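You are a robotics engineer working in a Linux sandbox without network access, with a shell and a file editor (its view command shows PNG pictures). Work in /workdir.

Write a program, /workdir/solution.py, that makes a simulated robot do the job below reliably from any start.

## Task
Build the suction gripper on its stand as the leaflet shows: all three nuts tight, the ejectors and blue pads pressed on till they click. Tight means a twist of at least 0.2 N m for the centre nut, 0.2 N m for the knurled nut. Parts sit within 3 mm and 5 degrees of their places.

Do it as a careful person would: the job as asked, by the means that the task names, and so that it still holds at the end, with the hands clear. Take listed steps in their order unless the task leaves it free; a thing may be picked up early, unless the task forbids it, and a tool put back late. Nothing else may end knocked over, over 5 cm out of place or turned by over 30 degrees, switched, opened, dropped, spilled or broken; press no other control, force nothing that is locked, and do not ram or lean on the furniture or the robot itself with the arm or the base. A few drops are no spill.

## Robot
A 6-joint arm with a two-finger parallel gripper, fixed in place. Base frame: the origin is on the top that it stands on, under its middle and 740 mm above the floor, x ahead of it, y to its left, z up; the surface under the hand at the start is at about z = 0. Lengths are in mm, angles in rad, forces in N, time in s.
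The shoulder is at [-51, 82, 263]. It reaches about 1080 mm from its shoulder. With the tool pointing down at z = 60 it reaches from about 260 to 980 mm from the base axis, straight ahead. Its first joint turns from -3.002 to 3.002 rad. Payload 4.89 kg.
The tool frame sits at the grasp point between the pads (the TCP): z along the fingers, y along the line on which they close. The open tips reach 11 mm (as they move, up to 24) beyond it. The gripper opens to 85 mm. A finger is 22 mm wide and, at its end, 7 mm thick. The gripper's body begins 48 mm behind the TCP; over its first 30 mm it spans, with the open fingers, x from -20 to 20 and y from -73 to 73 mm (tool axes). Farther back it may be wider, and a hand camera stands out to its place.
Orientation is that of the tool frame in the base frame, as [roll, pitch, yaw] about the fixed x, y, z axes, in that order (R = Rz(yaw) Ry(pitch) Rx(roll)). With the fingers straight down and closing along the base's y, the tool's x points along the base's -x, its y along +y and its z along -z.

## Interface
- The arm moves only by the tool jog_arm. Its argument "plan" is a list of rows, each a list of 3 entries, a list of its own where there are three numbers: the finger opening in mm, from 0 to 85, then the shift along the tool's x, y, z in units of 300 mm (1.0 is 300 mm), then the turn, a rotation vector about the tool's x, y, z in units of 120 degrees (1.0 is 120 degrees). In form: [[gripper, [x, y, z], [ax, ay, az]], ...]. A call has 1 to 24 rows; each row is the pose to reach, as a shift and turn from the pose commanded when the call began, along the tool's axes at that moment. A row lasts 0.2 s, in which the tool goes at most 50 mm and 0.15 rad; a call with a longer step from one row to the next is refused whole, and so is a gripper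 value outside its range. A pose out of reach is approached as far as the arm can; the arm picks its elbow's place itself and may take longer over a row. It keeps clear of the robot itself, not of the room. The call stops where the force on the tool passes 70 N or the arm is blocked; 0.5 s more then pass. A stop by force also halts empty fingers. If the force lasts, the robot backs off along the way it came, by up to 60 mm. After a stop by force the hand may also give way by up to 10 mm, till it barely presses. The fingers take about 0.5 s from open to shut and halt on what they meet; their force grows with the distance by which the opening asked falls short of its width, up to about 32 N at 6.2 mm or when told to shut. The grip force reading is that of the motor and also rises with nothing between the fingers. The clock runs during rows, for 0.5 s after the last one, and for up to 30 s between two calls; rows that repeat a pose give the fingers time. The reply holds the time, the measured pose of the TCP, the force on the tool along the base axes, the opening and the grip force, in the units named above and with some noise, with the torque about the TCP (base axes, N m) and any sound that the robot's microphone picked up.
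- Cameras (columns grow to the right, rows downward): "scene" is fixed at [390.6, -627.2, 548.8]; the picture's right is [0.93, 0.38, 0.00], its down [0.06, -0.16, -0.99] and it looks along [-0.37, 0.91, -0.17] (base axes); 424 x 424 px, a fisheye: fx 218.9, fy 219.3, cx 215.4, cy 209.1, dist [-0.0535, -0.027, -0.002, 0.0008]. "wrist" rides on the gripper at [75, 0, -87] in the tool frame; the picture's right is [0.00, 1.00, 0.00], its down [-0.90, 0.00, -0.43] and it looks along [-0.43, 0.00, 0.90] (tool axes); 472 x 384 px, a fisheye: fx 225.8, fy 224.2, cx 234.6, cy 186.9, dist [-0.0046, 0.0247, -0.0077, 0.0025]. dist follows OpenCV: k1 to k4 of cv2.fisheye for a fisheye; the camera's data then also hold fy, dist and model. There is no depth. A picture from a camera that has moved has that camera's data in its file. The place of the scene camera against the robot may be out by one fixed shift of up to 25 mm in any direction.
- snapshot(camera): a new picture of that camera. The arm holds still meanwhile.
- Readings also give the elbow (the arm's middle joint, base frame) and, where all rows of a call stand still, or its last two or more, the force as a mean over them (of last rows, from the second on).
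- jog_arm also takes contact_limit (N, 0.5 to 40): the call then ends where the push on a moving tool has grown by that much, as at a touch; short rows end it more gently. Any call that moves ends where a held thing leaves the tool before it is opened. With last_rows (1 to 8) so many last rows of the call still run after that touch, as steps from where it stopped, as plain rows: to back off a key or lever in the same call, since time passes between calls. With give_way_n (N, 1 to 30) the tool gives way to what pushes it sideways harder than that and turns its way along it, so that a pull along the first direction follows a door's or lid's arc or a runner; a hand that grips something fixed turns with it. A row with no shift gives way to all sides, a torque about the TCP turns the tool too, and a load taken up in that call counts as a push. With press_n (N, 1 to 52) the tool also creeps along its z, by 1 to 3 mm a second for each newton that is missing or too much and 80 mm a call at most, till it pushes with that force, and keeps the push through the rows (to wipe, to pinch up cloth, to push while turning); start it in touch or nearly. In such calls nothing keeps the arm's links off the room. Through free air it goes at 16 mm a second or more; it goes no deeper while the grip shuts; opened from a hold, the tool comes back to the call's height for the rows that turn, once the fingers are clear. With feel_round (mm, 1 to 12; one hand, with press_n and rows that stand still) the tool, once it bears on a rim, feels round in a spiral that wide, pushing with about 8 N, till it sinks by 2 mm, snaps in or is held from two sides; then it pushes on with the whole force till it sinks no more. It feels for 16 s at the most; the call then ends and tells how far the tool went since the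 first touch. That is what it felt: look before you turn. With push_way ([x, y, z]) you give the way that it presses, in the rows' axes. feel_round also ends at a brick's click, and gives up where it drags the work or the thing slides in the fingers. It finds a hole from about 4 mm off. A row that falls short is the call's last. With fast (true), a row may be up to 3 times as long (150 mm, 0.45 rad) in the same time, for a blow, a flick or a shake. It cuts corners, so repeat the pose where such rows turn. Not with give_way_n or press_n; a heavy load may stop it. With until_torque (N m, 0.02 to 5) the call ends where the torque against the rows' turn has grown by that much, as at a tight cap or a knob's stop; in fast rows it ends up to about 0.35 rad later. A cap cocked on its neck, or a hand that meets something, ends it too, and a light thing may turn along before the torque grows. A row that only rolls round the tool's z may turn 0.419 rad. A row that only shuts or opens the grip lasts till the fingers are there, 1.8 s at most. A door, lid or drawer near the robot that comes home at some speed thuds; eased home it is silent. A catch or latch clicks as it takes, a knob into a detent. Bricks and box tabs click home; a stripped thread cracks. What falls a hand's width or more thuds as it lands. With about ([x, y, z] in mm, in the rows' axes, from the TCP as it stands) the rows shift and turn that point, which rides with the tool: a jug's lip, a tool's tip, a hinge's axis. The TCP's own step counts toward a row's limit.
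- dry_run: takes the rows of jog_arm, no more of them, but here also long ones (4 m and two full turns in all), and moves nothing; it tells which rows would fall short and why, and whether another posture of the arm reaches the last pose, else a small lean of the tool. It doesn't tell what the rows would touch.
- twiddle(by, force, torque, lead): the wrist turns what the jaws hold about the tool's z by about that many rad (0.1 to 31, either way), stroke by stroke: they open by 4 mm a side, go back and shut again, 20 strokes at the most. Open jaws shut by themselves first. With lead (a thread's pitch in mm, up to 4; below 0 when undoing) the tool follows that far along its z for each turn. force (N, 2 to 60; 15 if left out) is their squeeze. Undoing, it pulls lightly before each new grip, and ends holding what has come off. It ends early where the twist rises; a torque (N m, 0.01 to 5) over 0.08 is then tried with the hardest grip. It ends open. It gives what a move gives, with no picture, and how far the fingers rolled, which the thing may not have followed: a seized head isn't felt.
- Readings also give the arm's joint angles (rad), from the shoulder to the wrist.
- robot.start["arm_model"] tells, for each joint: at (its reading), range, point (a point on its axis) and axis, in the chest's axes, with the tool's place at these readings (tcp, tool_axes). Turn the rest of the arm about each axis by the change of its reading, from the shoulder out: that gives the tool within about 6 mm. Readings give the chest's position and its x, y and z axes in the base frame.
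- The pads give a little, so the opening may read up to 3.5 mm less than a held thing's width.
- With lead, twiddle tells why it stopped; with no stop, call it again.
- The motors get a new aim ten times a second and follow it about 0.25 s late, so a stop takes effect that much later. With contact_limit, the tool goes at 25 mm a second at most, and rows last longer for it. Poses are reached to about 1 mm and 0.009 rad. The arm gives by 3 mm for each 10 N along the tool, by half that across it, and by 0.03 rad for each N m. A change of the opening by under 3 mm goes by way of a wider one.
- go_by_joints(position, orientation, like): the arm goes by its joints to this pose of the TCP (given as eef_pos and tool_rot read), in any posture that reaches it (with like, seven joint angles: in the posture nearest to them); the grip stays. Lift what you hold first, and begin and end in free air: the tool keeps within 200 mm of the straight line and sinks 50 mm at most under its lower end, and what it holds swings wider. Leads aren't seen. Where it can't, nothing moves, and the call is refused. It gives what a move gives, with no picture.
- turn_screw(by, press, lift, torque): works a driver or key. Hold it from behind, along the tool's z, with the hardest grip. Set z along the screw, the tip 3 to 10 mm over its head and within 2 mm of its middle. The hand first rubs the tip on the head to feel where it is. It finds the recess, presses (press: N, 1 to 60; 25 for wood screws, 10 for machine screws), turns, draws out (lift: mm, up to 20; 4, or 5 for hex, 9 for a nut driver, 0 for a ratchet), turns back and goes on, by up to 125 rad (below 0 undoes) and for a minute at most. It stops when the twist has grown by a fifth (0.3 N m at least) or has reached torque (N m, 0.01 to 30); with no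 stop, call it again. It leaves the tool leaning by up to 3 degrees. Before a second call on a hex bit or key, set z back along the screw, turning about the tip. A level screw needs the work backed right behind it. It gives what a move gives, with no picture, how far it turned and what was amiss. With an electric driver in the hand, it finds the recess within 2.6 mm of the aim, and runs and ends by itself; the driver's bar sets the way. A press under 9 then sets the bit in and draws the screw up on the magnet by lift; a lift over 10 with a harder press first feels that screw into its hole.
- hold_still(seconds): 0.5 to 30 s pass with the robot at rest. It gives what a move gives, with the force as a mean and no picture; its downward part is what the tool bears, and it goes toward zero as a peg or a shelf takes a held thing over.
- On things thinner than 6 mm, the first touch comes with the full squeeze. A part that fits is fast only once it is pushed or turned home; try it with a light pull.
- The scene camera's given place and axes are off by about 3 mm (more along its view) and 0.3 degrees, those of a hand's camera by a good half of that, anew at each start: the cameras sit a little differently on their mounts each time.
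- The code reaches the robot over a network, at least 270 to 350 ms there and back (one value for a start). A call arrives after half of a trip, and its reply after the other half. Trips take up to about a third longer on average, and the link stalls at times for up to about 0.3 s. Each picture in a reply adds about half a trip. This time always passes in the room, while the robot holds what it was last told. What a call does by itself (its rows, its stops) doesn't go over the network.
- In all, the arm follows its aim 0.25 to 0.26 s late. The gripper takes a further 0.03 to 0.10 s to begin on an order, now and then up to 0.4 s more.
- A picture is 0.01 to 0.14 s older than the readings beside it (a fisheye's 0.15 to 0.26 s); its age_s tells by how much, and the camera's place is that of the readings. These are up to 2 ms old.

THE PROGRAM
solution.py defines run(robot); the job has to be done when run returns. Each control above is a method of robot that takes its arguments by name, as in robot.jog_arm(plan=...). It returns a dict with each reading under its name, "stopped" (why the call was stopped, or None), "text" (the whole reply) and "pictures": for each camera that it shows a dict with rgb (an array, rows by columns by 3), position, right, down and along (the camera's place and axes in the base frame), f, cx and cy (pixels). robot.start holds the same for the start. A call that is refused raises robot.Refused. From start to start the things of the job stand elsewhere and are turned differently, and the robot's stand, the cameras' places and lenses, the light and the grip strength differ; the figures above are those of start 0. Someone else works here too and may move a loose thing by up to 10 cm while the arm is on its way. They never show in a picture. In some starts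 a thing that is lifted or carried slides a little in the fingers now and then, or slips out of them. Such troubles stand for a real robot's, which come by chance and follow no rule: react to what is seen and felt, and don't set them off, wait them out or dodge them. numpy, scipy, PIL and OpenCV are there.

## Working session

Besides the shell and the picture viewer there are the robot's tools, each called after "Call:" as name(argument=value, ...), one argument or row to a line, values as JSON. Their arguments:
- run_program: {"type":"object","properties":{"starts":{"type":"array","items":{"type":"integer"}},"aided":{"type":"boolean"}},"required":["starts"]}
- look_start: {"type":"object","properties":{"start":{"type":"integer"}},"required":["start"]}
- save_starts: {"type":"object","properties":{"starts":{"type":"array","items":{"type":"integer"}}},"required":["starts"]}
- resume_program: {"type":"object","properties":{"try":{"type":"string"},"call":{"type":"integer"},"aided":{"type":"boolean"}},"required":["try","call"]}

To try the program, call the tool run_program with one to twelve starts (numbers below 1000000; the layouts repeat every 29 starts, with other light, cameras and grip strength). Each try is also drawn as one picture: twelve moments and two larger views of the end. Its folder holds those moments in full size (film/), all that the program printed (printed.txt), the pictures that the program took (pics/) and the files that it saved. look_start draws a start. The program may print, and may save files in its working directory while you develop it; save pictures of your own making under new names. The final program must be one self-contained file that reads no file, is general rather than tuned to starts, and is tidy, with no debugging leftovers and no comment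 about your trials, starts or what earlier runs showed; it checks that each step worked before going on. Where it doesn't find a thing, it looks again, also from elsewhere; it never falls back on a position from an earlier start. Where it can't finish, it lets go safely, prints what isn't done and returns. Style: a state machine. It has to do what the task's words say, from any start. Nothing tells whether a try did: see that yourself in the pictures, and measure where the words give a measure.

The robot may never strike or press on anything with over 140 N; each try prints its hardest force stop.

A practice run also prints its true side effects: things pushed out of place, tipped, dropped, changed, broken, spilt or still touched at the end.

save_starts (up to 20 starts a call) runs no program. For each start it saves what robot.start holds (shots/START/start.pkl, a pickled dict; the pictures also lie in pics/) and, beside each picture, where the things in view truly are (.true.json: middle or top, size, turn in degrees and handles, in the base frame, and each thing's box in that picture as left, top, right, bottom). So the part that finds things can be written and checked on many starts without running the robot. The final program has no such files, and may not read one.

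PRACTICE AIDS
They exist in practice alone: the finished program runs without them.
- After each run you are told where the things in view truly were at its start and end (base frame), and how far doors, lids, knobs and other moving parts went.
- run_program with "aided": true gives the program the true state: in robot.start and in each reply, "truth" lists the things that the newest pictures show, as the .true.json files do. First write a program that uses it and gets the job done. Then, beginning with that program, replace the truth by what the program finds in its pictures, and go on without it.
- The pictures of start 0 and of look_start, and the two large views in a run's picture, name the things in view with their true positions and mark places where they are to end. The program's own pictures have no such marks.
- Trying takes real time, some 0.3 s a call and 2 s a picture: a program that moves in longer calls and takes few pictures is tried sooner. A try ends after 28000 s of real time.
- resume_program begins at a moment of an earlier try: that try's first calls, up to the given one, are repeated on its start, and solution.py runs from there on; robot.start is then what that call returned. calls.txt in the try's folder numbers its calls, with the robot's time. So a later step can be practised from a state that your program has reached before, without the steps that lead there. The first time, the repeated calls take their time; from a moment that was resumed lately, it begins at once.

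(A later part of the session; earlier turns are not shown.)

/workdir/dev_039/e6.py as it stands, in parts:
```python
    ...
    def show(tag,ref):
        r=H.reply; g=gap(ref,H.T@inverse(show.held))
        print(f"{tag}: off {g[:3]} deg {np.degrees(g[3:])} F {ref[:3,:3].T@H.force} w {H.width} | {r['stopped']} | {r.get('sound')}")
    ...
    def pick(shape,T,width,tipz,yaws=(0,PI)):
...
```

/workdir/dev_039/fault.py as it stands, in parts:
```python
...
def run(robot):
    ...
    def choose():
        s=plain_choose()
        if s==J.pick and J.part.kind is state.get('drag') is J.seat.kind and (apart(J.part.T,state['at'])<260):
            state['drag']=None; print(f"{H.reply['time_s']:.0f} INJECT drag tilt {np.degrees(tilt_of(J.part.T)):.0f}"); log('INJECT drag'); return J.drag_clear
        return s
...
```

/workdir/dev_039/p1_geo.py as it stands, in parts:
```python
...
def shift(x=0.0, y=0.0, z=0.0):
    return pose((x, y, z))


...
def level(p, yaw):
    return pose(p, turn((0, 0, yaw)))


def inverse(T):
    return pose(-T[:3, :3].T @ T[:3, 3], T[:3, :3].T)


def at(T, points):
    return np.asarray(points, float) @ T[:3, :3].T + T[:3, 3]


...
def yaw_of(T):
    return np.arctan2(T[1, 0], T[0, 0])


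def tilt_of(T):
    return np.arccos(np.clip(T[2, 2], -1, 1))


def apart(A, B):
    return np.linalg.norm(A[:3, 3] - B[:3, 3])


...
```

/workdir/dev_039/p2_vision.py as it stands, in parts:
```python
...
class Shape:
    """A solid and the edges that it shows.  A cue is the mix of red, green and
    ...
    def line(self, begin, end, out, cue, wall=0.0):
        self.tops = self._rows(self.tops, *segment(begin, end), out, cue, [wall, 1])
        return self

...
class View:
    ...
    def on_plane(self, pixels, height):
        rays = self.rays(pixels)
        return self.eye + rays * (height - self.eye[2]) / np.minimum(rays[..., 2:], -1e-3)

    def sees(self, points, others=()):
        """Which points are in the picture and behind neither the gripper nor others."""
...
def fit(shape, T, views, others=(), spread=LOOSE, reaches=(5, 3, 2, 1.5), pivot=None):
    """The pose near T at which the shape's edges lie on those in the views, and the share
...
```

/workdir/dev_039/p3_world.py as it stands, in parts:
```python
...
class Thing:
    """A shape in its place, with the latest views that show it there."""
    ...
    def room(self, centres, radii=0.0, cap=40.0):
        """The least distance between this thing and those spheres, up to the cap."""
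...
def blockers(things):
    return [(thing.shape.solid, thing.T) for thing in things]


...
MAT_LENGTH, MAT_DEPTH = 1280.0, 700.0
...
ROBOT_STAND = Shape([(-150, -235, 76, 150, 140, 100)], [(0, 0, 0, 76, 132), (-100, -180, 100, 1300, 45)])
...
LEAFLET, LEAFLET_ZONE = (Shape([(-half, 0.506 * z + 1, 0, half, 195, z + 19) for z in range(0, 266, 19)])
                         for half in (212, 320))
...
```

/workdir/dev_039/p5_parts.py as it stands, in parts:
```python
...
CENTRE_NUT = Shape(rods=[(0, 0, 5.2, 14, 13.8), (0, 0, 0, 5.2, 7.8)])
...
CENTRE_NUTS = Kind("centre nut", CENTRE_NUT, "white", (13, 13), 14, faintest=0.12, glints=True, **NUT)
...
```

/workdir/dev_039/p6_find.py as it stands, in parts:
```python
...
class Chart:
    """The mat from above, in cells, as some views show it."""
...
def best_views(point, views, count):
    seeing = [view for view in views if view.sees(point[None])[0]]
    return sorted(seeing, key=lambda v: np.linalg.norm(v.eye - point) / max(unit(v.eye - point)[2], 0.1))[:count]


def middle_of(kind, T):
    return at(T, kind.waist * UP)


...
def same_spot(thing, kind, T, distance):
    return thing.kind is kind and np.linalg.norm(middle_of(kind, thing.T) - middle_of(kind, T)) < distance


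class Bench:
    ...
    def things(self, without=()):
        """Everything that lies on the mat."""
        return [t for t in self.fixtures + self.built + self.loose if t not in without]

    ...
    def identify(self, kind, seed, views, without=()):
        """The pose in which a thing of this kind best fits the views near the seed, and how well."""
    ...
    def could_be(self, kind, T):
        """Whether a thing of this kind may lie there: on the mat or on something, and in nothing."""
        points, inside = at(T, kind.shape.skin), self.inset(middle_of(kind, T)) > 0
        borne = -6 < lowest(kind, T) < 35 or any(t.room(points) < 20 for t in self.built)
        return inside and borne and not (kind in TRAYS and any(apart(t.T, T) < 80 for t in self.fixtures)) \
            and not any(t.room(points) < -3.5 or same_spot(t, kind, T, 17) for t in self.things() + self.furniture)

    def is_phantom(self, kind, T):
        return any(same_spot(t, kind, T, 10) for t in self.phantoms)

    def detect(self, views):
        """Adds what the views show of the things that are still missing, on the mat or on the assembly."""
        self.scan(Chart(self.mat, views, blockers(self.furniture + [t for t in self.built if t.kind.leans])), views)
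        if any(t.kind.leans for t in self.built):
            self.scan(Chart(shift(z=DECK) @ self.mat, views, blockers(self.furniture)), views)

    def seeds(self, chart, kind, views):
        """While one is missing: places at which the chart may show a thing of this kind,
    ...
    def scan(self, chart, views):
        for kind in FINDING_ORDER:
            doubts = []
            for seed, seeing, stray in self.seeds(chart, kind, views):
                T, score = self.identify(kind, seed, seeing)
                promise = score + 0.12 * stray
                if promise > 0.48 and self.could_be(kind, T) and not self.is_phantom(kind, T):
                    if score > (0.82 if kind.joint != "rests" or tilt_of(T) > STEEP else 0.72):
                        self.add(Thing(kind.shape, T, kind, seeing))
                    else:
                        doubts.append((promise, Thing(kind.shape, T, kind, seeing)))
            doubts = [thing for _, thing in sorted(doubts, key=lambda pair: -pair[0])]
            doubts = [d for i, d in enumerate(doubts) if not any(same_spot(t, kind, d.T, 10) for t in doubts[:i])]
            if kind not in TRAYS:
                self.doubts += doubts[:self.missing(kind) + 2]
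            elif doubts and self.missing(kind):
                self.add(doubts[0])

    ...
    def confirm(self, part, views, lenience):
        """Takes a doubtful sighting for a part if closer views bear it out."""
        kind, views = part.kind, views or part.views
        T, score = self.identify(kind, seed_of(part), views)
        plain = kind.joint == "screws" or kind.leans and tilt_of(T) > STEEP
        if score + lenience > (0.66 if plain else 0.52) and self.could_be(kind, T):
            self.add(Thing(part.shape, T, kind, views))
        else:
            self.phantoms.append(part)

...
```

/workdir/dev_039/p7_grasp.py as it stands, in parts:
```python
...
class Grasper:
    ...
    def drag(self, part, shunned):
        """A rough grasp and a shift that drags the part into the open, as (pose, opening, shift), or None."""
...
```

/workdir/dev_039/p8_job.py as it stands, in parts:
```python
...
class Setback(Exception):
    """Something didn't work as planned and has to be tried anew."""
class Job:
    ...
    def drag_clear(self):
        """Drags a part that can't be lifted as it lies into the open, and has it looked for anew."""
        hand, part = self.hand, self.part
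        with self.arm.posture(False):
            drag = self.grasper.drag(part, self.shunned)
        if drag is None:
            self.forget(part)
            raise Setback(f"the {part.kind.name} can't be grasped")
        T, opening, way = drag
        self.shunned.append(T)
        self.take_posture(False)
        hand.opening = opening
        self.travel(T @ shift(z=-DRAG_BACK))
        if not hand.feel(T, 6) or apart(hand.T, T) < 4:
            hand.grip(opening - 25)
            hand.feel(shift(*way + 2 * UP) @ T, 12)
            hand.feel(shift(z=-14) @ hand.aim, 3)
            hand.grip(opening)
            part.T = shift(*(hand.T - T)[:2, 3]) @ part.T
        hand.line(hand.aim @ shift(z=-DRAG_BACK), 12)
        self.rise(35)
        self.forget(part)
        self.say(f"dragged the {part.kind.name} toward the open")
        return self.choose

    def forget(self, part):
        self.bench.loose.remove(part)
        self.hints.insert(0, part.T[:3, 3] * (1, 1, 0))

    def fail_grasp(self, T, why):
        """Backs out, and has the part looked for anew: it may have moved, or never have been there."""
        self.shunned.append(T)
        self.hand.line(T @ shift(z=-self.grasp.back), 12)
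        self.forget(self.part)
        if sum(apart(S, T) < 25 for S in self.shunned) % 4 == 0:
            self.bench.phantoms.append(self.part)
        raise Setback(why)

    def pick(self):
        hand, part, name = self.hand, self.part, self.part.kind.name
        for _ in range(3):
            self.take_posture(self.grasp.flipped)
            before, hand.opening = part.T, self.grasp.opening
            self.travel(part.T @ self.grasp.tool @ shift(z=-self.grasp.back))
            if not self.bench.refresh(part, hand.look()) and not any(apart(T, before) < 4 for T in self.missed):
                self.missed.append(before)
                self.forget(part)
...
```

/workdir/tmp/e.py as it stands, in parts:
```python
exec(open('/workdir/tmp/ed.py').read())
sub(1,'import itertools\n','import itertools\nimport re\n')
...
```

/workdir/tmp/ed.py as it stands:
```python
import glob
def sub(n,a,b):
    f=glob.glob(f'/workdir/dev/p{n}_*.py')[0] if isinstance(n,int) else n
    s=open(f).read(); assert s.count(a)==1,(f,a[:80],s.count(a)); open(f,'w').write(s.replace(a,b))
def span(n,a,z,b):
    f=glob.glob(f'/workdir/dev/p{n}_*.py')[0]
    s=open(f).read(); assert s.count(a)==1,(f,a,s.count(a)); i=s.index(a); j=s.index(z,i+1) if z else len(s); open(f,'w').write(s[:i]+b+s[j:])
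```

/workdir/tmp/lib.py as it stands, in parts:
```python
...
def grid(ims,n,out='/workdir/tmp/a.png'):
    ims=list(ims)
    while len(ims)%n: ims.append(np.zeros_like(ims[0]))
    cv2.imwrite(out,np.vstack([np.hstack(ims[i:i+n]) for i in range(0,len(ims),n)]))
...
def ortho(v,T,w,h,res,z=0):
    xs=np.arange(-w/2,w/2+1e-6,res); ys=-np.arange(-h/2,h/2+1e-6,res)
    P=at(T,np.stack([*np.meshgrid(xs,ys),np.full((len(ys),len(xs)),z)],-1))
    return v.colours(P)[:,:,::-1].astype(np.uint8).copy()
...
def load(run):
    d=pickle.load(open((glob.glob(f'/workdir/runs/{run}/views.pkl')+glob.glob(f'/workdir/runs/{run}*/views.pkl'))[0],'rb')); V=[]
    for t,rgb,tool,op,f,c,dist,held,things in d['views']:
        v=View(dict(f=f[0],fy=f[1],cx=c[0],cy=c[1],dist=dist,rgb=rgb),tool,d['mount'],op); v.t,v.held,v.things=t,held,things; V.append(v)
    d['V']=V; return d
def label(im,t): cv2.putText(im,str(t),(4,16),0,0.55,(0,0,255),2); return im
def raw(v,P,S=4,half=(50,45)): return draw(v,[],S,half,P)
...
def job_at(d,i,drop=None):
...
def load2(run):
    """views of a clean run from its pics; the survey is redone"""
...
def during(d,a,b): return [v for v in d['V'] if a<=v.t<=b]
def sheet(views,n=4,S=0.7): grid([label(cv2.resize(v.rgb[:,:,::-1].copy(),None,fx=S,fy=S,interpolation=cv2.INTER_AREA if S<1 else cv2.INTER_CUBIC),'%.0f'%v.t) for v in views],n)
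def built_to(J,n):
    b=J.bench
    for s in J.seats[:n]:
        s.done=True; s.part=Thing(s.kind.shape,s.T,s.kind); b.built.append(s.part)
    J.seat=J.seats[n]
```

View /workdir/runs/039_start1458/film.png

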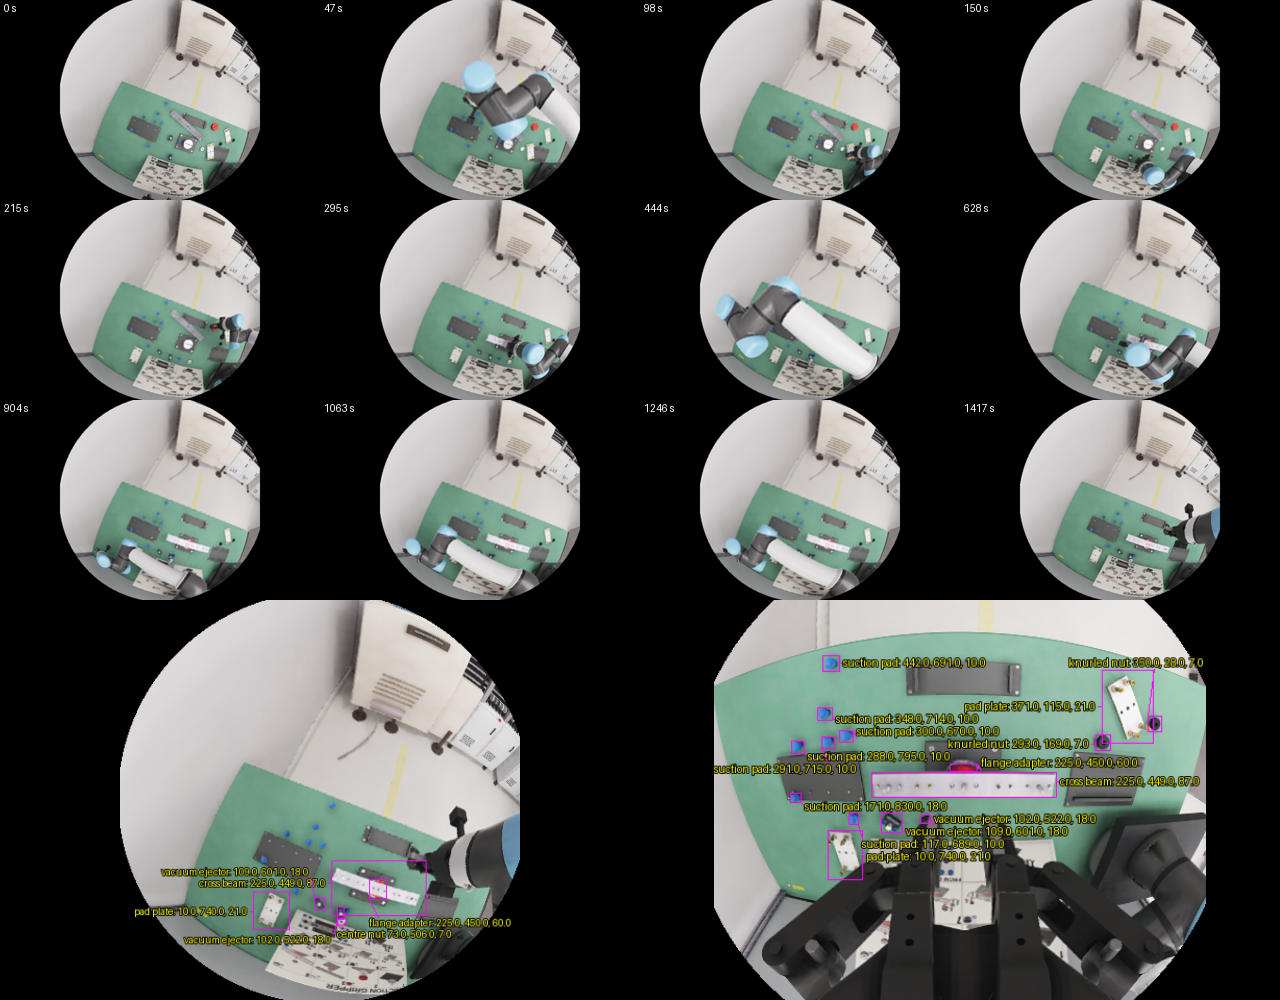

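Call:
save_starts(
  starts=[1458],
)

```text
shots/1458: start.pkl, pics/000_scene.true.json, pics/000_wrist.true.json
```

```bash
cd /workdir && cat > tmp/t.py <<'E'
exec(open('/workdir/tmp/lib.py').read())
d=load2('039_start1458')
for n,T in d['things']: print(n,T[:3,3],round(np.degrees(yaw_of(T))))
print('leaflet',d['leaflet'][:3,3],np.degrees(yaw_of(d['leaflet'])))
print([round(v.t) for v in during(d,300,1000)])
V=during(d,780,965)
sheet(V[-12:],4,0.7)
E
OMP_NUM_THREADS=1 python3 tmp/t.py; grep -n "LEAFLET" dev/p3_world.py | head; awk '$2>300 && $2<345' runs/039_start1458/calls.txt | cut -c1-200
```

```text
stand [224.2  450.46  -0.  ] 90
plate rack [204.67 129.87  -0.  ] 90
pad tray [209.77 765.39  -0.  ] 90
beam rest [392.79 450.48  -0.  ] 90
cross beam [343.87 487.88  11.53] -111
pad plate [213.53 242.13   8.6 ] 115
pad plate [370.13 114.95  -0.9 ] 125
flange adapter [404.82 279.44  -0.  ] 123
pad [170.76 831.04   8.  ] 90
pad [287.06 796.15   0.  ] 90
pad [227.04 506.33  10.  ] 90
pad [289.96 715.97   0.  ] 90
pad [117.02 690.08  -0.  ] 90
pad [298.97 671.24   0.  ] 90
pad [346.8  714.83   0.  ] 90
pad [440.68 691.07  -0.  ] 90
ejector [ 96.75 520.34  -0.  ] -166
ejector [225.09 570.8    0.  ] 179
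knurled nut [349.02  28.29  -0.  ] 90
knurled nut [291.95 169.25  -0.  ] 90
centre nut [219.85 321.82   0.  ] 90
leaflet [ 55.59 452.92  -0.06] 89.69234462050439
[307, 316, 325, 347, 350, 380, 383, 391, 394, 403, 413, 414, 416, 423, 428, 430, 442, 445, 456, 463, 466, 468, 471, 474, 482, 486, 490, 494, 538, 549, 552, 555, 557, 564, 566, 569, 572, 574, 579, 583, 586, 596, 628, 631, 636, 639, 648, 651, 661, 664, 669, 672, 678, 681, 684, 686, 693, 696, 699, 701, 705, 709, 713, 722, 755, 758, 770, 772, 784, 791, 793, 796, 799, 802, 805, 809, 819, 822, 862, 863, 870, 882, 913, 915, 921, 929, 936, 938, 950, 959, 962, 964, 977, 984, 987, 989]
215:LEAFLET, LEAFLET_ZONE = (Shape([(-half, 0.506 * z + 1, 0, half, 195, z + 19) for z in range(0, 266, 19)])
217:LEAFLET.line((-210, 0, 0), (210, 0, 0), -SLOPE, (1, 0, 0))
219:    LEAFLET.line((210 * end, 0, 0), (210 * end, 0, 0) + 200 * SLOPE, (end, 0, 0), (1, 0, 0))
235:    board.tops = LEAFLET.tops
151 302.2 s jog_arm
152 303.4 s jog_arm
153 304.7 s jog_arm
154 306.3 s jog_arm
155 306.7 s snapshot
156 314.3 s jog_arm
157 316.0 s jog_arm
158 316.3 s snapshot
159 318.1 s go_by_joints
160 319.1 s jog_arm
161 323.4 s jog_arm
162 324.6 s jog_arm
163 325.0 s snapshot
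164 327.0 s jog_arm
165 336.2 s jog_arm
166 337.5 s jog_arm
167 338.9 s jog_arm
168 343.8 s jog_arm
```

View /workdir/tmp/a.png

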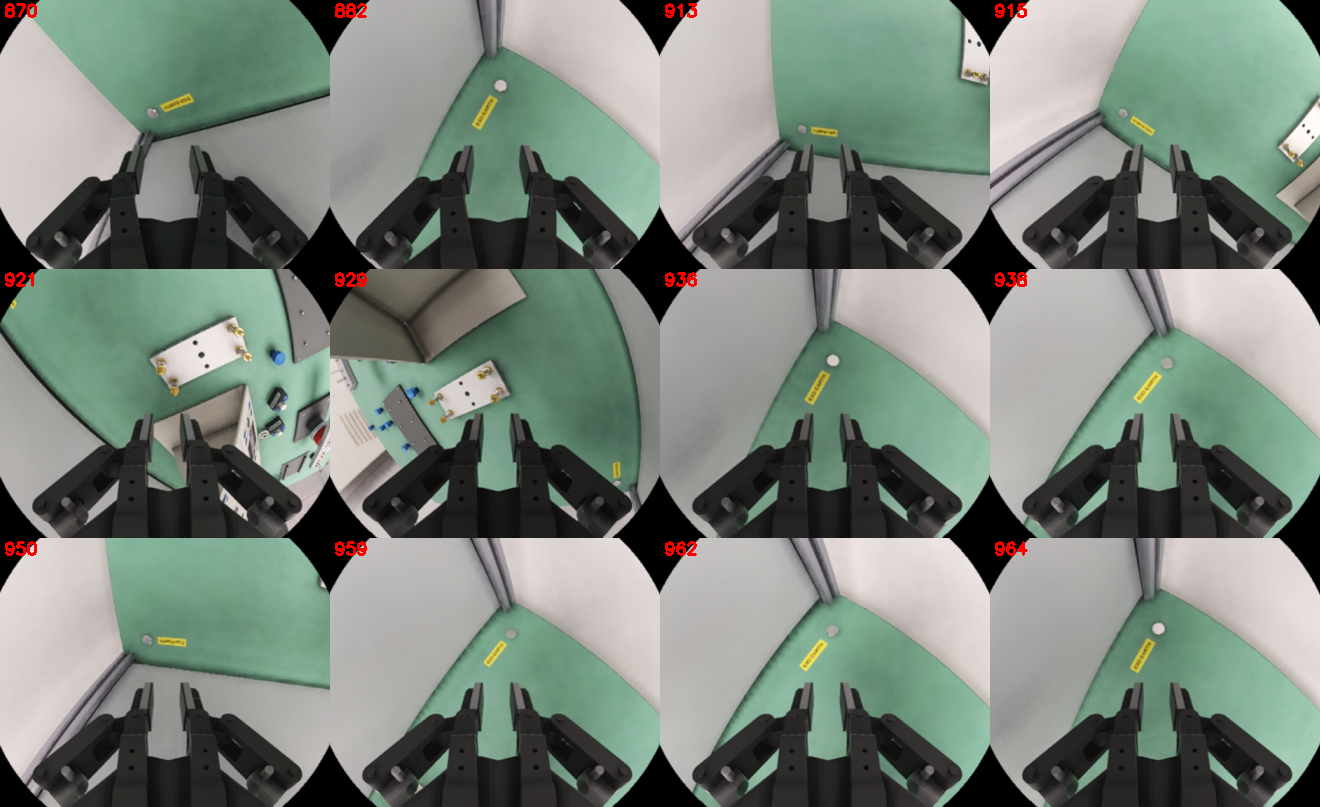

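```bash
cd /workdir && sed -n 150,236p dev/p3_world.py && cat > tmp/t.py <<'E'
exec(open('/workdir/tmp/lib.py').read())
d=load2('039_start1458')
P=np.array([72,506.5,10.])
V=[v for v in during(d,338,1400) if v.sees(P[None])[0]]
V=sorted(V,key=lambda v:np.linalg.norm(v.eye-P))[:24]
grid([label(raw(v,P,4,(40,30)),'%.0f d%.0f'%(v.t,np.linalg.norm(v.eye-P))) for v in sorted(V,key=lambda v:v.t)],4)
for t,uv in ((882,(170/.7,86/.7)),(936,(173/.7,91/.7))):
    v=min(d['V'],key=lambda v:abs(v.t-t)); print(at(inverse(d['mat']),v.on_plane(np.array(uv),3)))
E
OMP_NUM_THREADS=1 python3 tmp/t.py
```

```text
            return via

        yield []
        for reach, height in itertools.product((0, 330, 430), (100, 160, 220, 300)):
            up_a, up_b = raised(a, height, reach), raised(b, height, reach)
            yield from ([up_a, up_b], [up_a, np.r_[up_a[:3], up_b[3:]], up_b], [up_a, np.r_[up_b[:3], up_a[3:]], up_b])

    def grown_routes(self, a, b, clear):
        """A route found by growing a tree of random steps from each end till the two meet."""
        random, trees = np.random.default_rng(0), ([[a]], [[b]])
        for i in range(240):
            tree, other = trees[i % 2], trees[1 - i % 2]
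            branch = tree[random.integers(len(tree))]
            pull = self.arm.coordinates(self.arm.tool(branch[-1]) @ shift(z=-60)) if i < 6 else None
            node = branch[-1] + (random.normal(size=6) + (0, 0, 0.7, 0, 0, 0)) * 60 / STRIDES if pull is None else pull
            if not clear(branch[-1], node):
                continue
            tree.append(branch + [node])
            nearest = min(other, key=lambda nodes: np.linalg.norm((nodes[-1] - node) * STRIDES))
            for route in itertools.islice(self.routes(node, nearest[-1]), 0, 13, 6):
                stops = [node, *route, nearest[-1]]
                if all(clear(c, d, [60]) for c, d in zip(stops, stops[1:])):
                    yield (branch + stops + nearest[-2::-1])[::-1 if i % 2 else 1][1:-1]


# ------------------------------------------------------------------ the bench

MAT_LENGTH, MAT_DEPTH = 1280.0, 700.0
MAT = Shape([block(MAT_LENGTH / 2, MAT_DEPTH / 2, -40, 0)]).rim(0, MAT_LENGTH / 2, MAT_DEPTH / 2, GREEN)


def is_green(colours, darkest=45):
    red, green, blue = np.moveaxis(colours, -1, 0)
    return (green > 1.12 * red + 3) & (green > 0.98 * blue) & (green > darkest)


def find_mat(views):
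    """The pose of the green mat: x along it, y toward its back.  The robot stands near a back corner."""
    cell, count = 10.0, 300
    steps = (np.arange(count) - (count - 1) / 2) * cell
    points = np.stack([*np.meshgrid(steps, steps), np.zeros((count, count))], -1).reshape(-1, 3)
    green, seen = np.zeros((2, len(points)), bool)
    for view in views:
        near = np.flatnonzero(np.linalg.norm(points - view.eye, axis=1) < 2.6 * view.eye[2])
        near = near[view.sees(points[near])]
        seen[near] = True
        green[near] |= is_green(view.colours(points[near]))
    votes = np.where(green, 1.0, -0.15 * seen).reshape(count, count).astype(np.float32)
    best = (-np.inf,)
    for degrees in np.arange(0, 180, 1.5):
        matrix = cv2.getRotationMatrix2D(((count - 1) / 2,) * 2, degrees, 1)
        sums = cv2.boxFilter(cv2.warpAffine(votes, matrix, (count, count)), -1,
                             (int(MAT_LENGTH / cell), int(MAT_DEPTH / cell)), normalize=False)
        _, score, _, (column, row) = cv2.minMaxLoc(sums - ((np.abs(steps) - 0.4 * MAT_LENGTH) / cell) ** 2)
        best = max(best, (score, np.radians(degrees), steps[column] - cell / 2, steps[row] - cell / 2))
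    score, yaw, x, y = best
    T = level((0, 0, 0), yaw) @ shift(x, y)
    if at(inverse(T), (0, 0, 0))[1] < 0:
        T = T @ spin(z=PI)
    return fit(MAT, T, views, spread=(30, 30, 0.1, 1e-4, 1e-4, 0.03), reaches=(8, 5, 3))[0], score


PANEL = Shape([(-MAT_LENGTH / 2 - 20, MAT_DEPTH / 2 - 5, 0, MAT_LENGTH / 2 + 20, MAT_DEPTH / 2 + 80, 720)])
ROBOT_STAND = Shape([(-150, -235, 76, 150, 140, 100)], [(0, 0, 0, 76, 132), (-100, -180, 100, 1300, 45)])
SLOPE = np.array([0, 0.451, 0.892])
LEAFLET, LEAFLET_ZONE = (Shape([(-half, 0.506 * z + 1, 0, half, 195, z + 19) for z in range(0, 266, 19)])
                         for half in (212, 320))
LEAFLET.line((-210, 0, 0), (210, 0, 0), -SLOPE, (1, 0, 0))
for end in (-1, 1):
    LEAFLET.line((210 * end, 0, 0), (210 * end, 0, 0) + 200 * SLOPE, (end, 0, 0), (1, 0, 0))


def find_leaflet(mat, views):
    """The pose of the leaflet's lower edge, which stands on the back half of the mat."""
    across, rising = np.linspace(-190, 190, 12), np.linspace(10, 70, 4)
    inside = [(x, 0, 0) + 14 * SLOPE for x in across] + [(x, 0, 0) + s * SLOPE for x in (-198, 198) for s in rising]
    outside = [(x, -12, 0) for x in across] + [(x, 0, 0) + s * SLOPE for x in (-222, 222) for s in rising]
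    points, signs = np.array(inside + outside), np.repeat([-1, 1], len(inside))
    poses = [mat @ level((x, y, 0), yaw) for x in range(-300, 301, 10) for y in range(-20, 221, 10)
             for yaw in np.arange(-0.35, 0.36, 0.04)]
    points = np.array([at(T, points) for T in poses])
    scores = sum(((is_green(view.colours(points)) - 0.5) * view.sees(points) * signs).mean(1)
                 for view in views) / len(views)
    T = poses[scores.argmax()]
    board = Shape([(-200, 100, 0, 200, 195, 1)])
    board.tops = LEAFLET.tops
    return fit(board, T, views, spread=(20, 20, 0.1, 1e-4, 1e-4, 0.05), reaches=(6, 4, 2))
[582.81 303.62   3.08]
[584.58 303.11   3.08]
```

View /workdir/tmp/a.png

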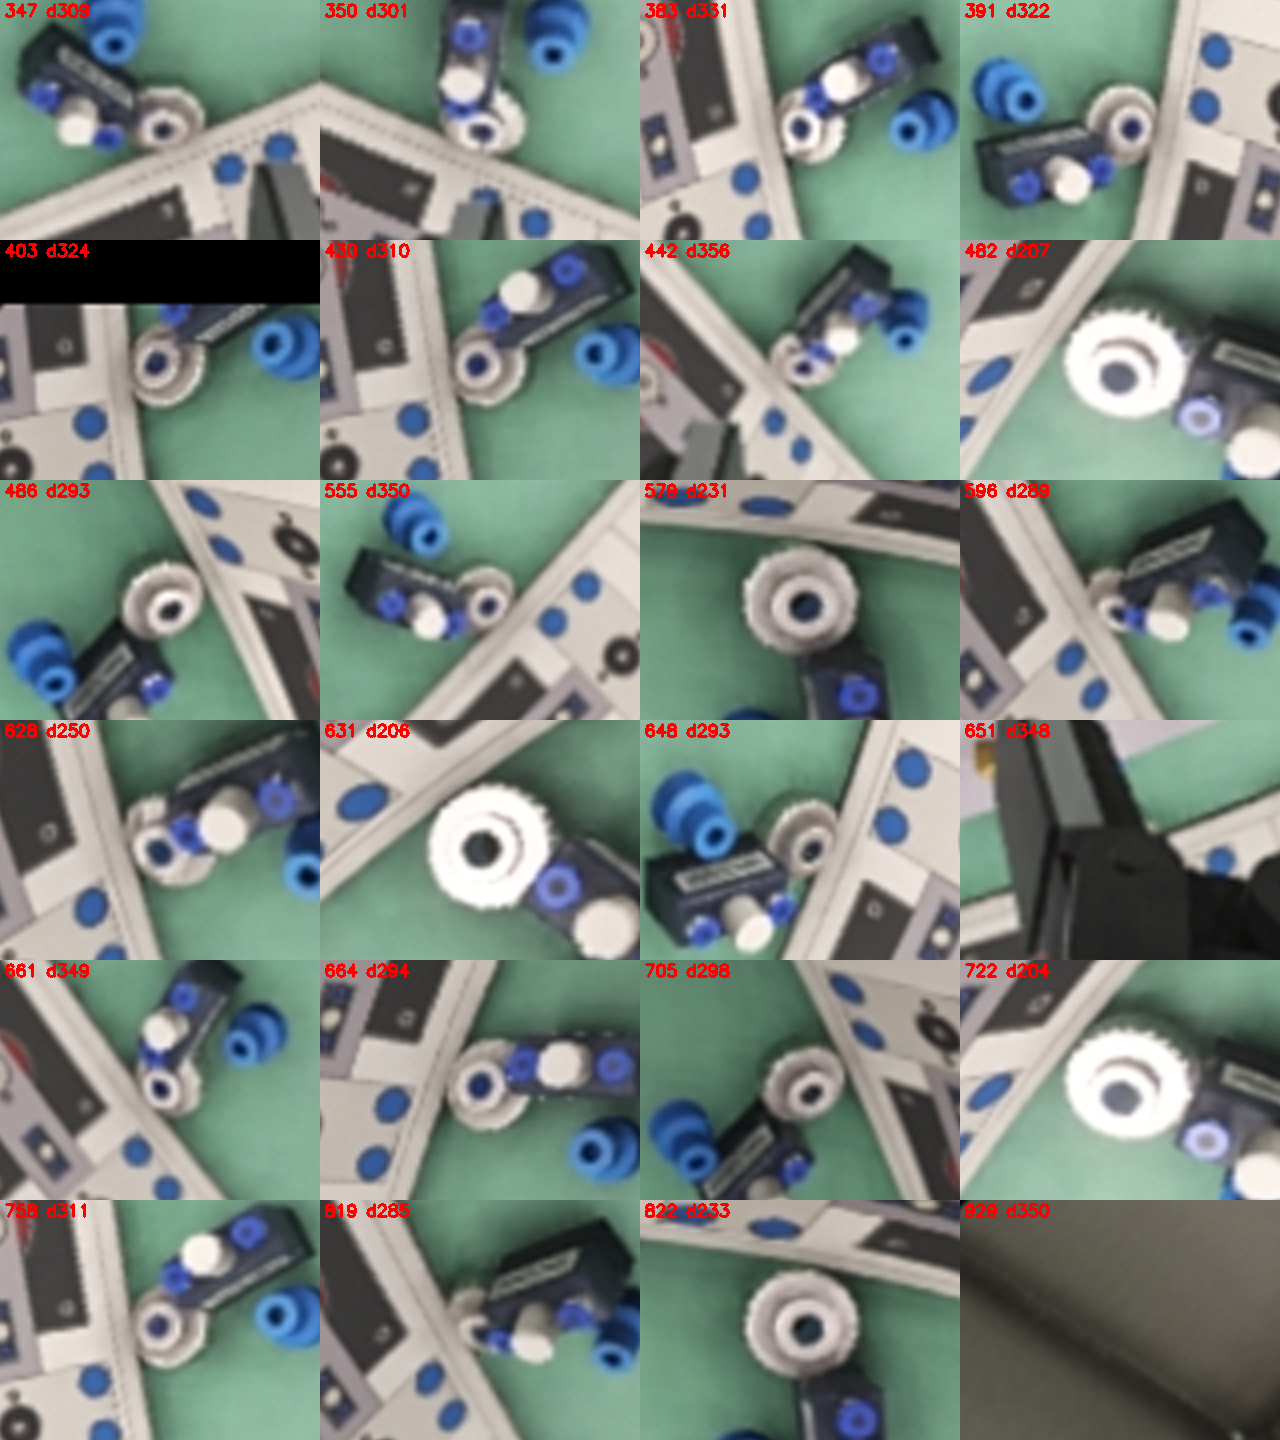

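```bash
cd /workdir && cat > tmp/t.py <<'E'
exec(open('/workdir/tmp/lib.py').read())
d=load2('039_start1458')
def state():
    J=job_at(d,0); b=J.bench
    def mv(P,Q,yaw=None):
        t=min(b.loose,key=lambda t:np.linalg.norm(t.T[:2,3]-P))
        if Q is None: b.loose.remove(t)
        else: t.T=level((*Q,0),np.radians(yaw))
    mv((213,242),(9,740),90); mv((227,506),(107,552),0); mv((225,571),(108,601),-129); mv((220,322),None); mv((404,279),None); mv((344,488),None)
    built_to(J,2); return J
if __name__=='__main__' and len(sys.argv)==1:
  for W in (during(d,346,351),during(d,379,446)):
    J=state(); b=J.bench; t0=time.time()
    ch=Chart(b.mat,W,blockers(b.furniture+[t for t in b.built if t.kind.leans]))
    for i,(seed,seeing,stray) in enumerate(b.seeds(ch,CENTRE_NUTS,W)):
        T,s=b.identify(CENTRE_NUTS,seed,seeing)
        if s>0.45 or np.linalg.norm(seed[:2,3]-(72,506))<20: print(i,'  seed',seed[:3,3],stray,'->',middle_of(CENTRE_NUTS,T),round(np.degrees(tilt_of(T))),round(s,2),b.could_be(CENTRE_NUTS,T),[(t.kind and t.kind.name,round(t.room(at(T,CENTRE_NUT.skin)),1)) for t in b.things()+b.furniture if t.room(at(T,CENTRE_NUT.skin))<0])
    print(time.time()-t0)
E
OMP_NUM_THREADS=1 python3 tmp/t.py; sed -n 1,150p dev/p3_world.py | grep -n "class Thing" -A28; grep -n "^def fit" -A45 dev/p2_vision.py
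```

```text
0   seed [ 77.32 506.93  -0.09] False -> [ 74.74 506.04  13.8 ] 90 0.6 True [('ejector', np.float64(-2.1))]
4   seed [ 79.26 729.44  -0.09] False -> [ 61.64 732.67  13.7 ] 36 0.6 False [('pad plate', np.float64(-3.8))]
9   seed [ 76.7  751.93  -0.09] False -> [ 61.54 744.8   12.3 ] 41 0.54 False [('pad plate', np.float64(-4.1))]
12   seed [ 67.36 494.41  -0.09] False -> [ 75.97 508.12  12.3 ] 41 0.69 False [('ejector', np.float64(-7.7))]
17   seed [ 87.35 496.96  -0.09] True -> [ 72.1 505.3  13.8] 90 0.66 True []
18   seed [365.08 405.16  -0.11] True -> [371.41 379.81  16.39] 92 0.53 False [('beam rest', np.float64(-3.9))]
5.7894980907440186
1   seed [420.71 155.3   -0.11] False -> [409.01 149.27  13.8 ] 90 0.61 True [('pad plate', np.float64(-2.9))]
7   seed [ 74.83 504.43  -0.09] False -> [ 71.98 506.26   4.4 ] 180 0.75 False [('ejector', np.float64(-4.1))]
21   seed [383.19 165.21  -0.11] False -> [405.18 165.88  13.8 ] 90 0.47 True [('pad plate', np.float64(-3.0))]
29   seed [433.24 145.33  -0.11] False -> [413.57 149.08  13.8 ] 90 0.55 True [('pad plate', np.float64(-3.3))]
35   seed [413.17 172.78  -0.11] False -> [413.26 149.28  13.8 ] 90 0.45 False [('pad plate', np.float64(-3.7))]
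19.81435513496399
5:class Thing:
6-    """A shape in its place, with the latest views that show it there."""
7-
8-    def __init__(self, shape, T, kind=None, views=()):
9-        self.shape, self.T, self.kind, self.views = shape, T, kind, list(views)
10-
11-    def room(self, centres, radii=0.0, cap=40.0):
12-        """The least distance between this thing and those spheres, up to the cap."""
13-        solid = self.shape.solid
14-        local = self.T[:3, :3].T @ (centres.T - self.T[:3, 3:])
15-        near = np.maximum(solid.low[:, None] - local, local - solid.high[:, None]).max(0) - radii < cap
16-        if not near.any():
17-            return cap
18-        return min(cap, (solid.distances(local[:, near].T).min(0) - (radii + np.zeros(len(near)))[near]).min())
19-
20-
21-def blockers(things):
22-    return [(thing.shape.solid, thing.T) for thing in things]
23-
24-
25-def hidden_share(points, eye, others):
26-    return np.any([solid.hides(at(inverse(T), points), at(inverse(T), eye)) for solid, T in others], axis=0).mean()
27-
28-
29-def is_inside(point, others):
30-    return any(solid.distances(at(inverse(T), point[None])).min() < 0 for solid, T in others)
31-
32-
33-WRIST_SPHERES = np.array([(0, 0, -95, 39), (0, 0, -130, 40), (0, 0, -170, 42), (0, 0, -210, 44),
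276:def fit(shape, T, views, others=(), spread=LOOSE, reaches=(5, 3, 2, 1.5), pivot=None):
277-    """The pose near T at which the shape's edges lie on those in the views, and the share
278-    of its edges found there.  spread is the play in the axes of the pivot, level if not given."""
279-    pivot = anchor = level(T[:3, 3], yaw_of(T)) if pivot is None else pivot
280-    carried = inverse(pivot) @ T
281-    for reach in reaches:
282-        outlines = [Outline(shape, T, view, others).search(reach) for view in views]
283-        weights = np.concatenate([o.weights for o in outlines])
284-        if weights.sum() < 6:
285-            return T, 0.0
286-        misses = np.concatenate([o.misses(T) for o in outlines])
287-        slopes = np.vstack([o.slopes(T, pivot) for o in outlines])
288-        pivot = nudged(pivot, solve(misses, slopes, weights, 0.55 * reach, gap(anchor, pivot), spread))
289-        T = pivot @ carried
290-    hits = np.concatenate([(np.minimum(2 * o.weights, 1) * (np.abs(o.misses(T)) < 0.8))[o.due] for o in outlines])
291-    return T, hits.sum() / max(len(hits), 25)
292-
293-
294-def calibrate(shape, T, views, mount):
295-    """The camera's pose on the tool and the pose of a level shape, from views of it."""
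296-    first_mount, first_T = mount, T
297-    spread = np.array([5, 5, 6, 0.006, 0.006, 0.006, 20, 20, FIXED, FIXED, FIXED, 0.2])
298-    for reach in (8, 6, 4, 3, 2, 1.5, 1.5):
299-        outlines = [Outline(shape, T, view).search(reach) for view in views]
300-        misses = np.concatenate([o.misses(T) for o in outlines])
301-        by_mount = [np.concatenate([o.misses(T, o.view.pose @ step) for o in outlines]) for step in SMALL_STEPS]
302-        slopes = np.hstack([(np.array(by_mount) - misses).T / SMALL, np.vstack([o.slopes(T, T) for o in outlines])])
303-        weights = np.concatenate([o.weights for o in outlines])
304-        step = solve(misses, slopes, weights, 0.55 * reach, np.r_[gap(first_mount, mount), gap(first_T, T)], spread)
305-        mount, T = nudged(mount, step[:6]), nudged(T, step[6:])
306-        for view in views:
307-            view.remount(mount)
308-    return mount, T, np.average(np.abs(misses) < 0.8, weights=weights)
```

```bash
cd /workdir && cat > tmp/u.py <<'E'
exec(open('/workdir/tmp/lib.py').read())
ims=[]
for r in sorted(glob.glob('/workdir/runs/03[678]*/views.pkl'))[:36]:
    d=load(r.split('/')[-2]); row=[]
    for sx in (1,-1):
        P=at(d['mat'],(sx*583,303,3))
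        V=best_views(P,[v for v in d['V'] if v.sees(P[None],blockers([Thing(LEAFLET,d['leaflet']),Thing(ROBOT_STAND,np.eye(4))]))[0]],1)
        im=ortho(V[0],d['mat']@shift(sx*583,303),100,100,1,2)[:100,:100] if V else np.zeros((100,100,3),np.uint8)
        row.append(np.ascontiguousarray(im))
    ims.append(label(np.hstack(row),'%.0f'%at(inverse(d['mat']),(0,0,0))[0]))
grid(ims,6)
E
OMP_NUM_THREADS=1 python3 tmp/u.py
```

```text
(no output)
```

View /workdir/tmp/a.png

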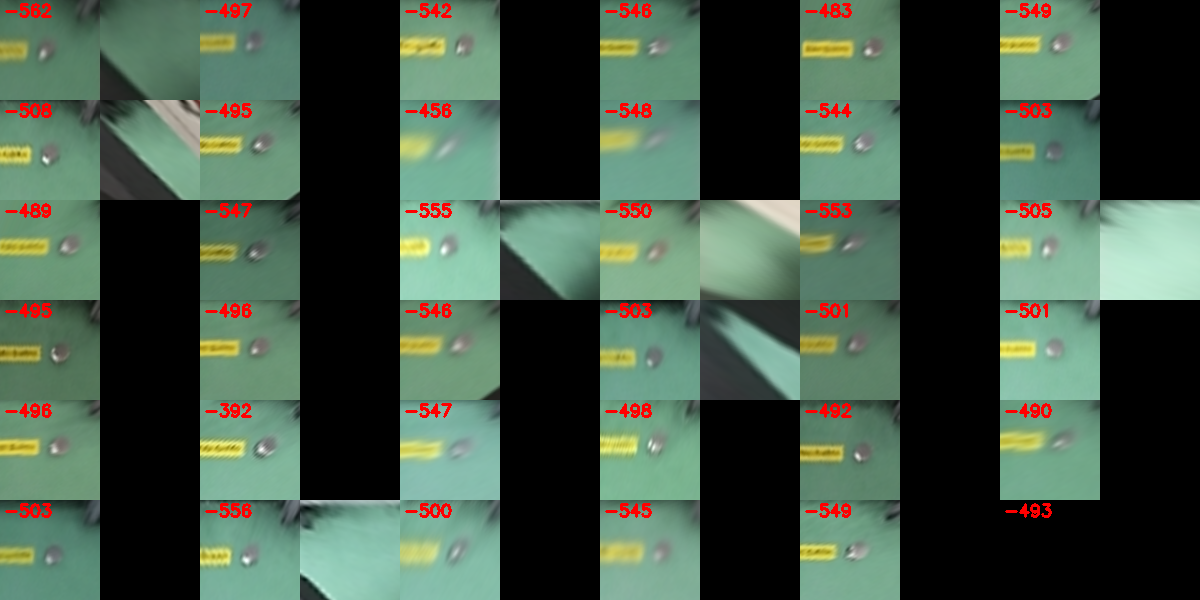

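```bash
cd /workdir && grep -n "furniture" dev/p[1-8]_*.py | cut -c1-170; grep -n "class Solid" -A45 dev/p[12]_*.py | cut -d- -f3- | head -70
```

```text
dev/p6_find.py:102:    """What is known of the bench: its furniture, its fixtures and the parts on it."""
dev/p6_find.py:107:        self.furniture = [Thing(PANEL, mat), Thing(ROBOT_STAND, np.eye(4))]
dev/p6_find.py:117:        return [self.table] + self.unknown + self.things(without) + self.furniture
dev/p6_find.py:184:            and not any(t.room(points) < -3.5 or same_spot(t, kind, T, 17) for t in self.things() + self.furniture)
dev/p6_find.py:191:        self.scan(Chart(self.mat, views, blockers(self.furniture + [t for t in self.built if t.kind.leans])), views)
dev/p6_find.py:193:            self.scan(Chart(shift(z=DECK) @ self.mat, views, blockers(self.furniture)), views)
dev/p6_find.py:200:            known = blockers(self.loose + self.built + self.furniture[2:]) if stray else ()
dev/p8_job.py:136:        solids = blockers(self.bench.things(without) + self.bench.furniture)
dev/p8_job.py:242:        self.bench.furniture.append(self.leaflet)
dev/p8_job.py:249:        chart, tries = Chart(bench.mat, views, blockers(bench.furniture)), [(bench.mat, 0.0)]
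dev/p1_geo.py:98:class Solid:
    """Boxes (x0, y0, z0, x1, y1, z1) and, from piece number rods on, upright rods (x, y, z0, z1, r)."""

    def __init__(self, boxes=(), rods=()):
        boxes = np.array(boxes, float).reshape(-1, 6)
        rods = np.array(rods, float).reshape(-1, 5)
        rod_middle = np.c_[rods[:, :2], rods[:, 2:4].mean(1)]
        rod_half = np.c_[rods[:, 4], rods[:, 4], (rods[:, 3] - rods[:, 2]) / 2]
        self.middle = np.vstack([(boxes[:, :3] + boxes[:, 3:]) / 2, rod_middle])
        self.half = np.vstack([np.abs(boxes[:, 3:] - boxes[:, :3]) / 2, rod_half])
        self.rods = len(boxes)
        self.radius = np.linalg.norm(np.abs(self.middle) + self.half, axis=1).max()
        self.low, self.high = (self.middle - self.half).min(0), (self.middle + self.half).max(0)

    def _offsets(self, points):
        return np.float32(points).T[:, None] - np.float32(self.middle).T[..., None]

    def distances(self, points):
        """Signed distances, a row for each piece and a column for each point."""
        local, half = self._offsets(points), np.float32(self.half).T[..., None]
        x, y, z = np.abs(local) - half
        x[self.rods:] = np.hypot(*local[:2, self.rods:]) - half[0, self.rods:]
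        y[self.rods:] = -1e6
        outside = np.maximum(x, 0) ** 2 + np.maximum(y, 0) ** 2 + np.maximum(z, 0) ** 2
        return np.sqrt(outside) + np.minimum(np.maximum(np.maximum(x, y), z), 0)

    def _crossings(self, points, eye, grow):
        """Where the line from each point (0) to the eye (1) enters and leaves each piece."""
        start, half = self._offsets(points), np.float32(self.half).T[..., None] + grow
        way = np.float32(eye - points + 1e-5).T[:, None]
        middle, span = -start / way, half / np.abs(way)
        first, last = (middle - span).max(0), (middle + span).min(0)
        start, way, radius = start[:2, self.rods:], way[:2], half[0, self.rods:]
        square, along = (way * way).sum(0), (way * start).sum(0)
        root = np.sqrt(np.maximum(along * along - square * ((start * start).sum(0) - radius * radius), 0))
        first[self.rods:] = np.maximum(first[self.rods:], (-along - root) / square)
        last[self.rods:] = np.minimum(last[self.rods:], (-along + root) / square)
        return first, last

    def hides(self, points, eye, margin=1.2):
        """Which points lie behind a piece as seen from the eye."""
        grow = np.where(self.distances(points) < margin + 0.3, np.float32(-0.45), np.float32(margin))
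        first, last = self._crossings(points, eye, grow)
        return ((first < last) & (last > 0) & (first < 1)).any(0)

    def covers(self, points, eye):
```

```bash
cd /workdir && python3 - <<'E'
exec(open('tmp/ed.py').read())
sub(3,'''ROBOT_STAND = Shape(''','''EARTHING_STUD = shift(MAT_LENGTH / 2 - 55, MAT_DEPTH / 2 - 45)
ROBOT_STAND = Shape(''')
sub(6,'''        return any(same_spot(t, kind, T, 10) for t in self.phantoms)
''','''        """Whether what shows there is known to be something else."""
        return apart(self.mat @ EARTHING_STUD, T) < 35 or any(same_spot(t, kind, T, 10) for t in self.phantoms)

    def follow_shoved(self, kind, T, score, views):
        """A part that falls may shove others: measures anew the small ones that a good sighting overlaps,
        and forgets those that are gone."""
        points = at(T, kind.shape.skin)
        for other in [t for t in self.loose if score > 0.6 and not t.kind.leans and t.room(points) < -1.5]:
            around = self.around(other.T, other.kind, [other])
            S, match = fit(other.shape, other.T, views, around, other.kind.spread, (8, 5, 3, 1.5))
            if match > 0.6:
                other.T, other.views = S, list(views)
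            elif match < score - 0.35:
                self.loose.remove(other)
''')
sub(6,'''                promise = score + 0.12 * stray
''','''                self.follow_shoved(kind, T, score, seeing)
                promise = score + 0.12 * stray
''')
sub(6,'''        plain = kind.joint == "screws" or''','''        self.follow_shoved(kind, T, score, views)
        plain = kind.joint == "screws" or''')
sub(8,'''            self.forget(part)
            raise Setback(f"the {part.kind.name} can't be grasped")''','''            self.note_failure(part.T)
            raise Setback(f"the {part.kind.name} can't be grasped")''')
span(8,'''    def fail_grasp(self, T, why):''','''    def pick(self):''','''    def note_failure(self, T):
        """Has the part looked for anew: it may have moved, or never have been there."""
        self.shunned.append(T)
        self.forget(self.part)
        if sum(apart(S, T) < 25 for S in self.shunned) % 4 == 0:
            self.bench.phantoms.append(self.part)

    def fail_grasp(self, T, why):
        self.hand.line(T @ shift(z=-self.grasp.back), 12)
        self.note_failure(T)
        raise Setback(why)

''')
E
cat > tmp/u.py <<'E'
import sys; sys.argv.append('x')
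exec(open('/workdir/tmp/t.py').read())
def rep(b): print('   ',[(t.kind.name,middle_of(t.kind,t.T).round(),round(np.degrees(tilt_of(t.T)))) for t in b.loose if np.linalg.norm(t.T[:2,3]-(80,510))<70],'doubts',[(t.kind.name,middle_of(t.kind,t.T).round()) for t in b.doubts], len(b.loose))
J=state(); b=J.bench; rep(b)
b.detect(during(d,346,351)); rep(b)
b.detect(during(d,379,446)); rep(b)
for W in ((480,487),(627,632),(818,823)):
    K=state(); c=K.bench; c.confirm([t for t in b.doubts if t.T[0,3]<100][0],during(d,*W),0); rep(c)
for i in range(3):
    t0=time.time(); s=K.choose(); print(s.__name__,K.part.kind.name,K.part.T[:3,3],show(K.grasp,K.part) if s.__name__=='pick' else '',time.time()-t0)
    if s.__name__=='pick' and K.part.kind is not CENTRE_NUTS: K.part.T=K.spot
    else:
        if s.__name__=='drag_clear': print(K.grasper.drag(K.part,[]))
        break
E
OMP_NUM_THREADS=1 python3 tmp/u.py
```

```text
    [('pad', array([107., 552.,  15.]), 0), ('ejector', array([ 97., 520.,  13.]), 0)] doubts [] 14
    [('pad', array([107., 552.,  15.]), 0), ('ejector', array([101., 523.,  13.]), 0)] doubts [('centre nut', array([ 76., 508.,  12.])), ('centre nut', array([271., 409.,  24.])), ('centre nut', array([272., 492.,  24.])), ('centre nut', array([239., 564.,  96.])), ('centre nut', array([240., 455., 104.]))] 14
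    [('pad', array([107., 552.,  15.]), 0), ('ejector', array([101., 523.,  13.]), 0)] doubts [('centre nut', array([ 76., 508.,  12.])), ('centre nut', array([271., 409.,  24.])), ('centre nut', array([272., 492.,  24.])), ('centre nut', array([239., 564.,  96.])), ('centre nut', array([240., 455., 104.])), ('centre nut', array([ 72., 506.,   4.])), ('centre nut', array([409., 149.,  14.])), ('centre nut', array([186., 396.,  22.]))] 14
    [('pad', array([107., 552.,  15.]), 0), ('ejector', array([101., 523.,  13.]), 0), ('centre nut', array([ 73., 507.,   5.]), 178)] doubts [] 15
    [('pad', array([107., 552.,  15.]), 0), ('ejector', array([102., 523.,  13.]), 0), ('centre nut', array([ 74., 508.,  10.]), 0)] doubts [] 15
    [('pad', array([107., 552.,  15.]), 0), ('ejector', array([102., 523.,  13.]), 0), ('centre nut', array([ 73., 507.,   4.]), 180)] doubts [] 15
pick centre nut [ 72.8  506.84  14.  ] cost 14.1 sq 0 flip 0 open 33 back 48 worldlean 0 tip [ 0.    0.   11.89] 2.3803696632385254
```

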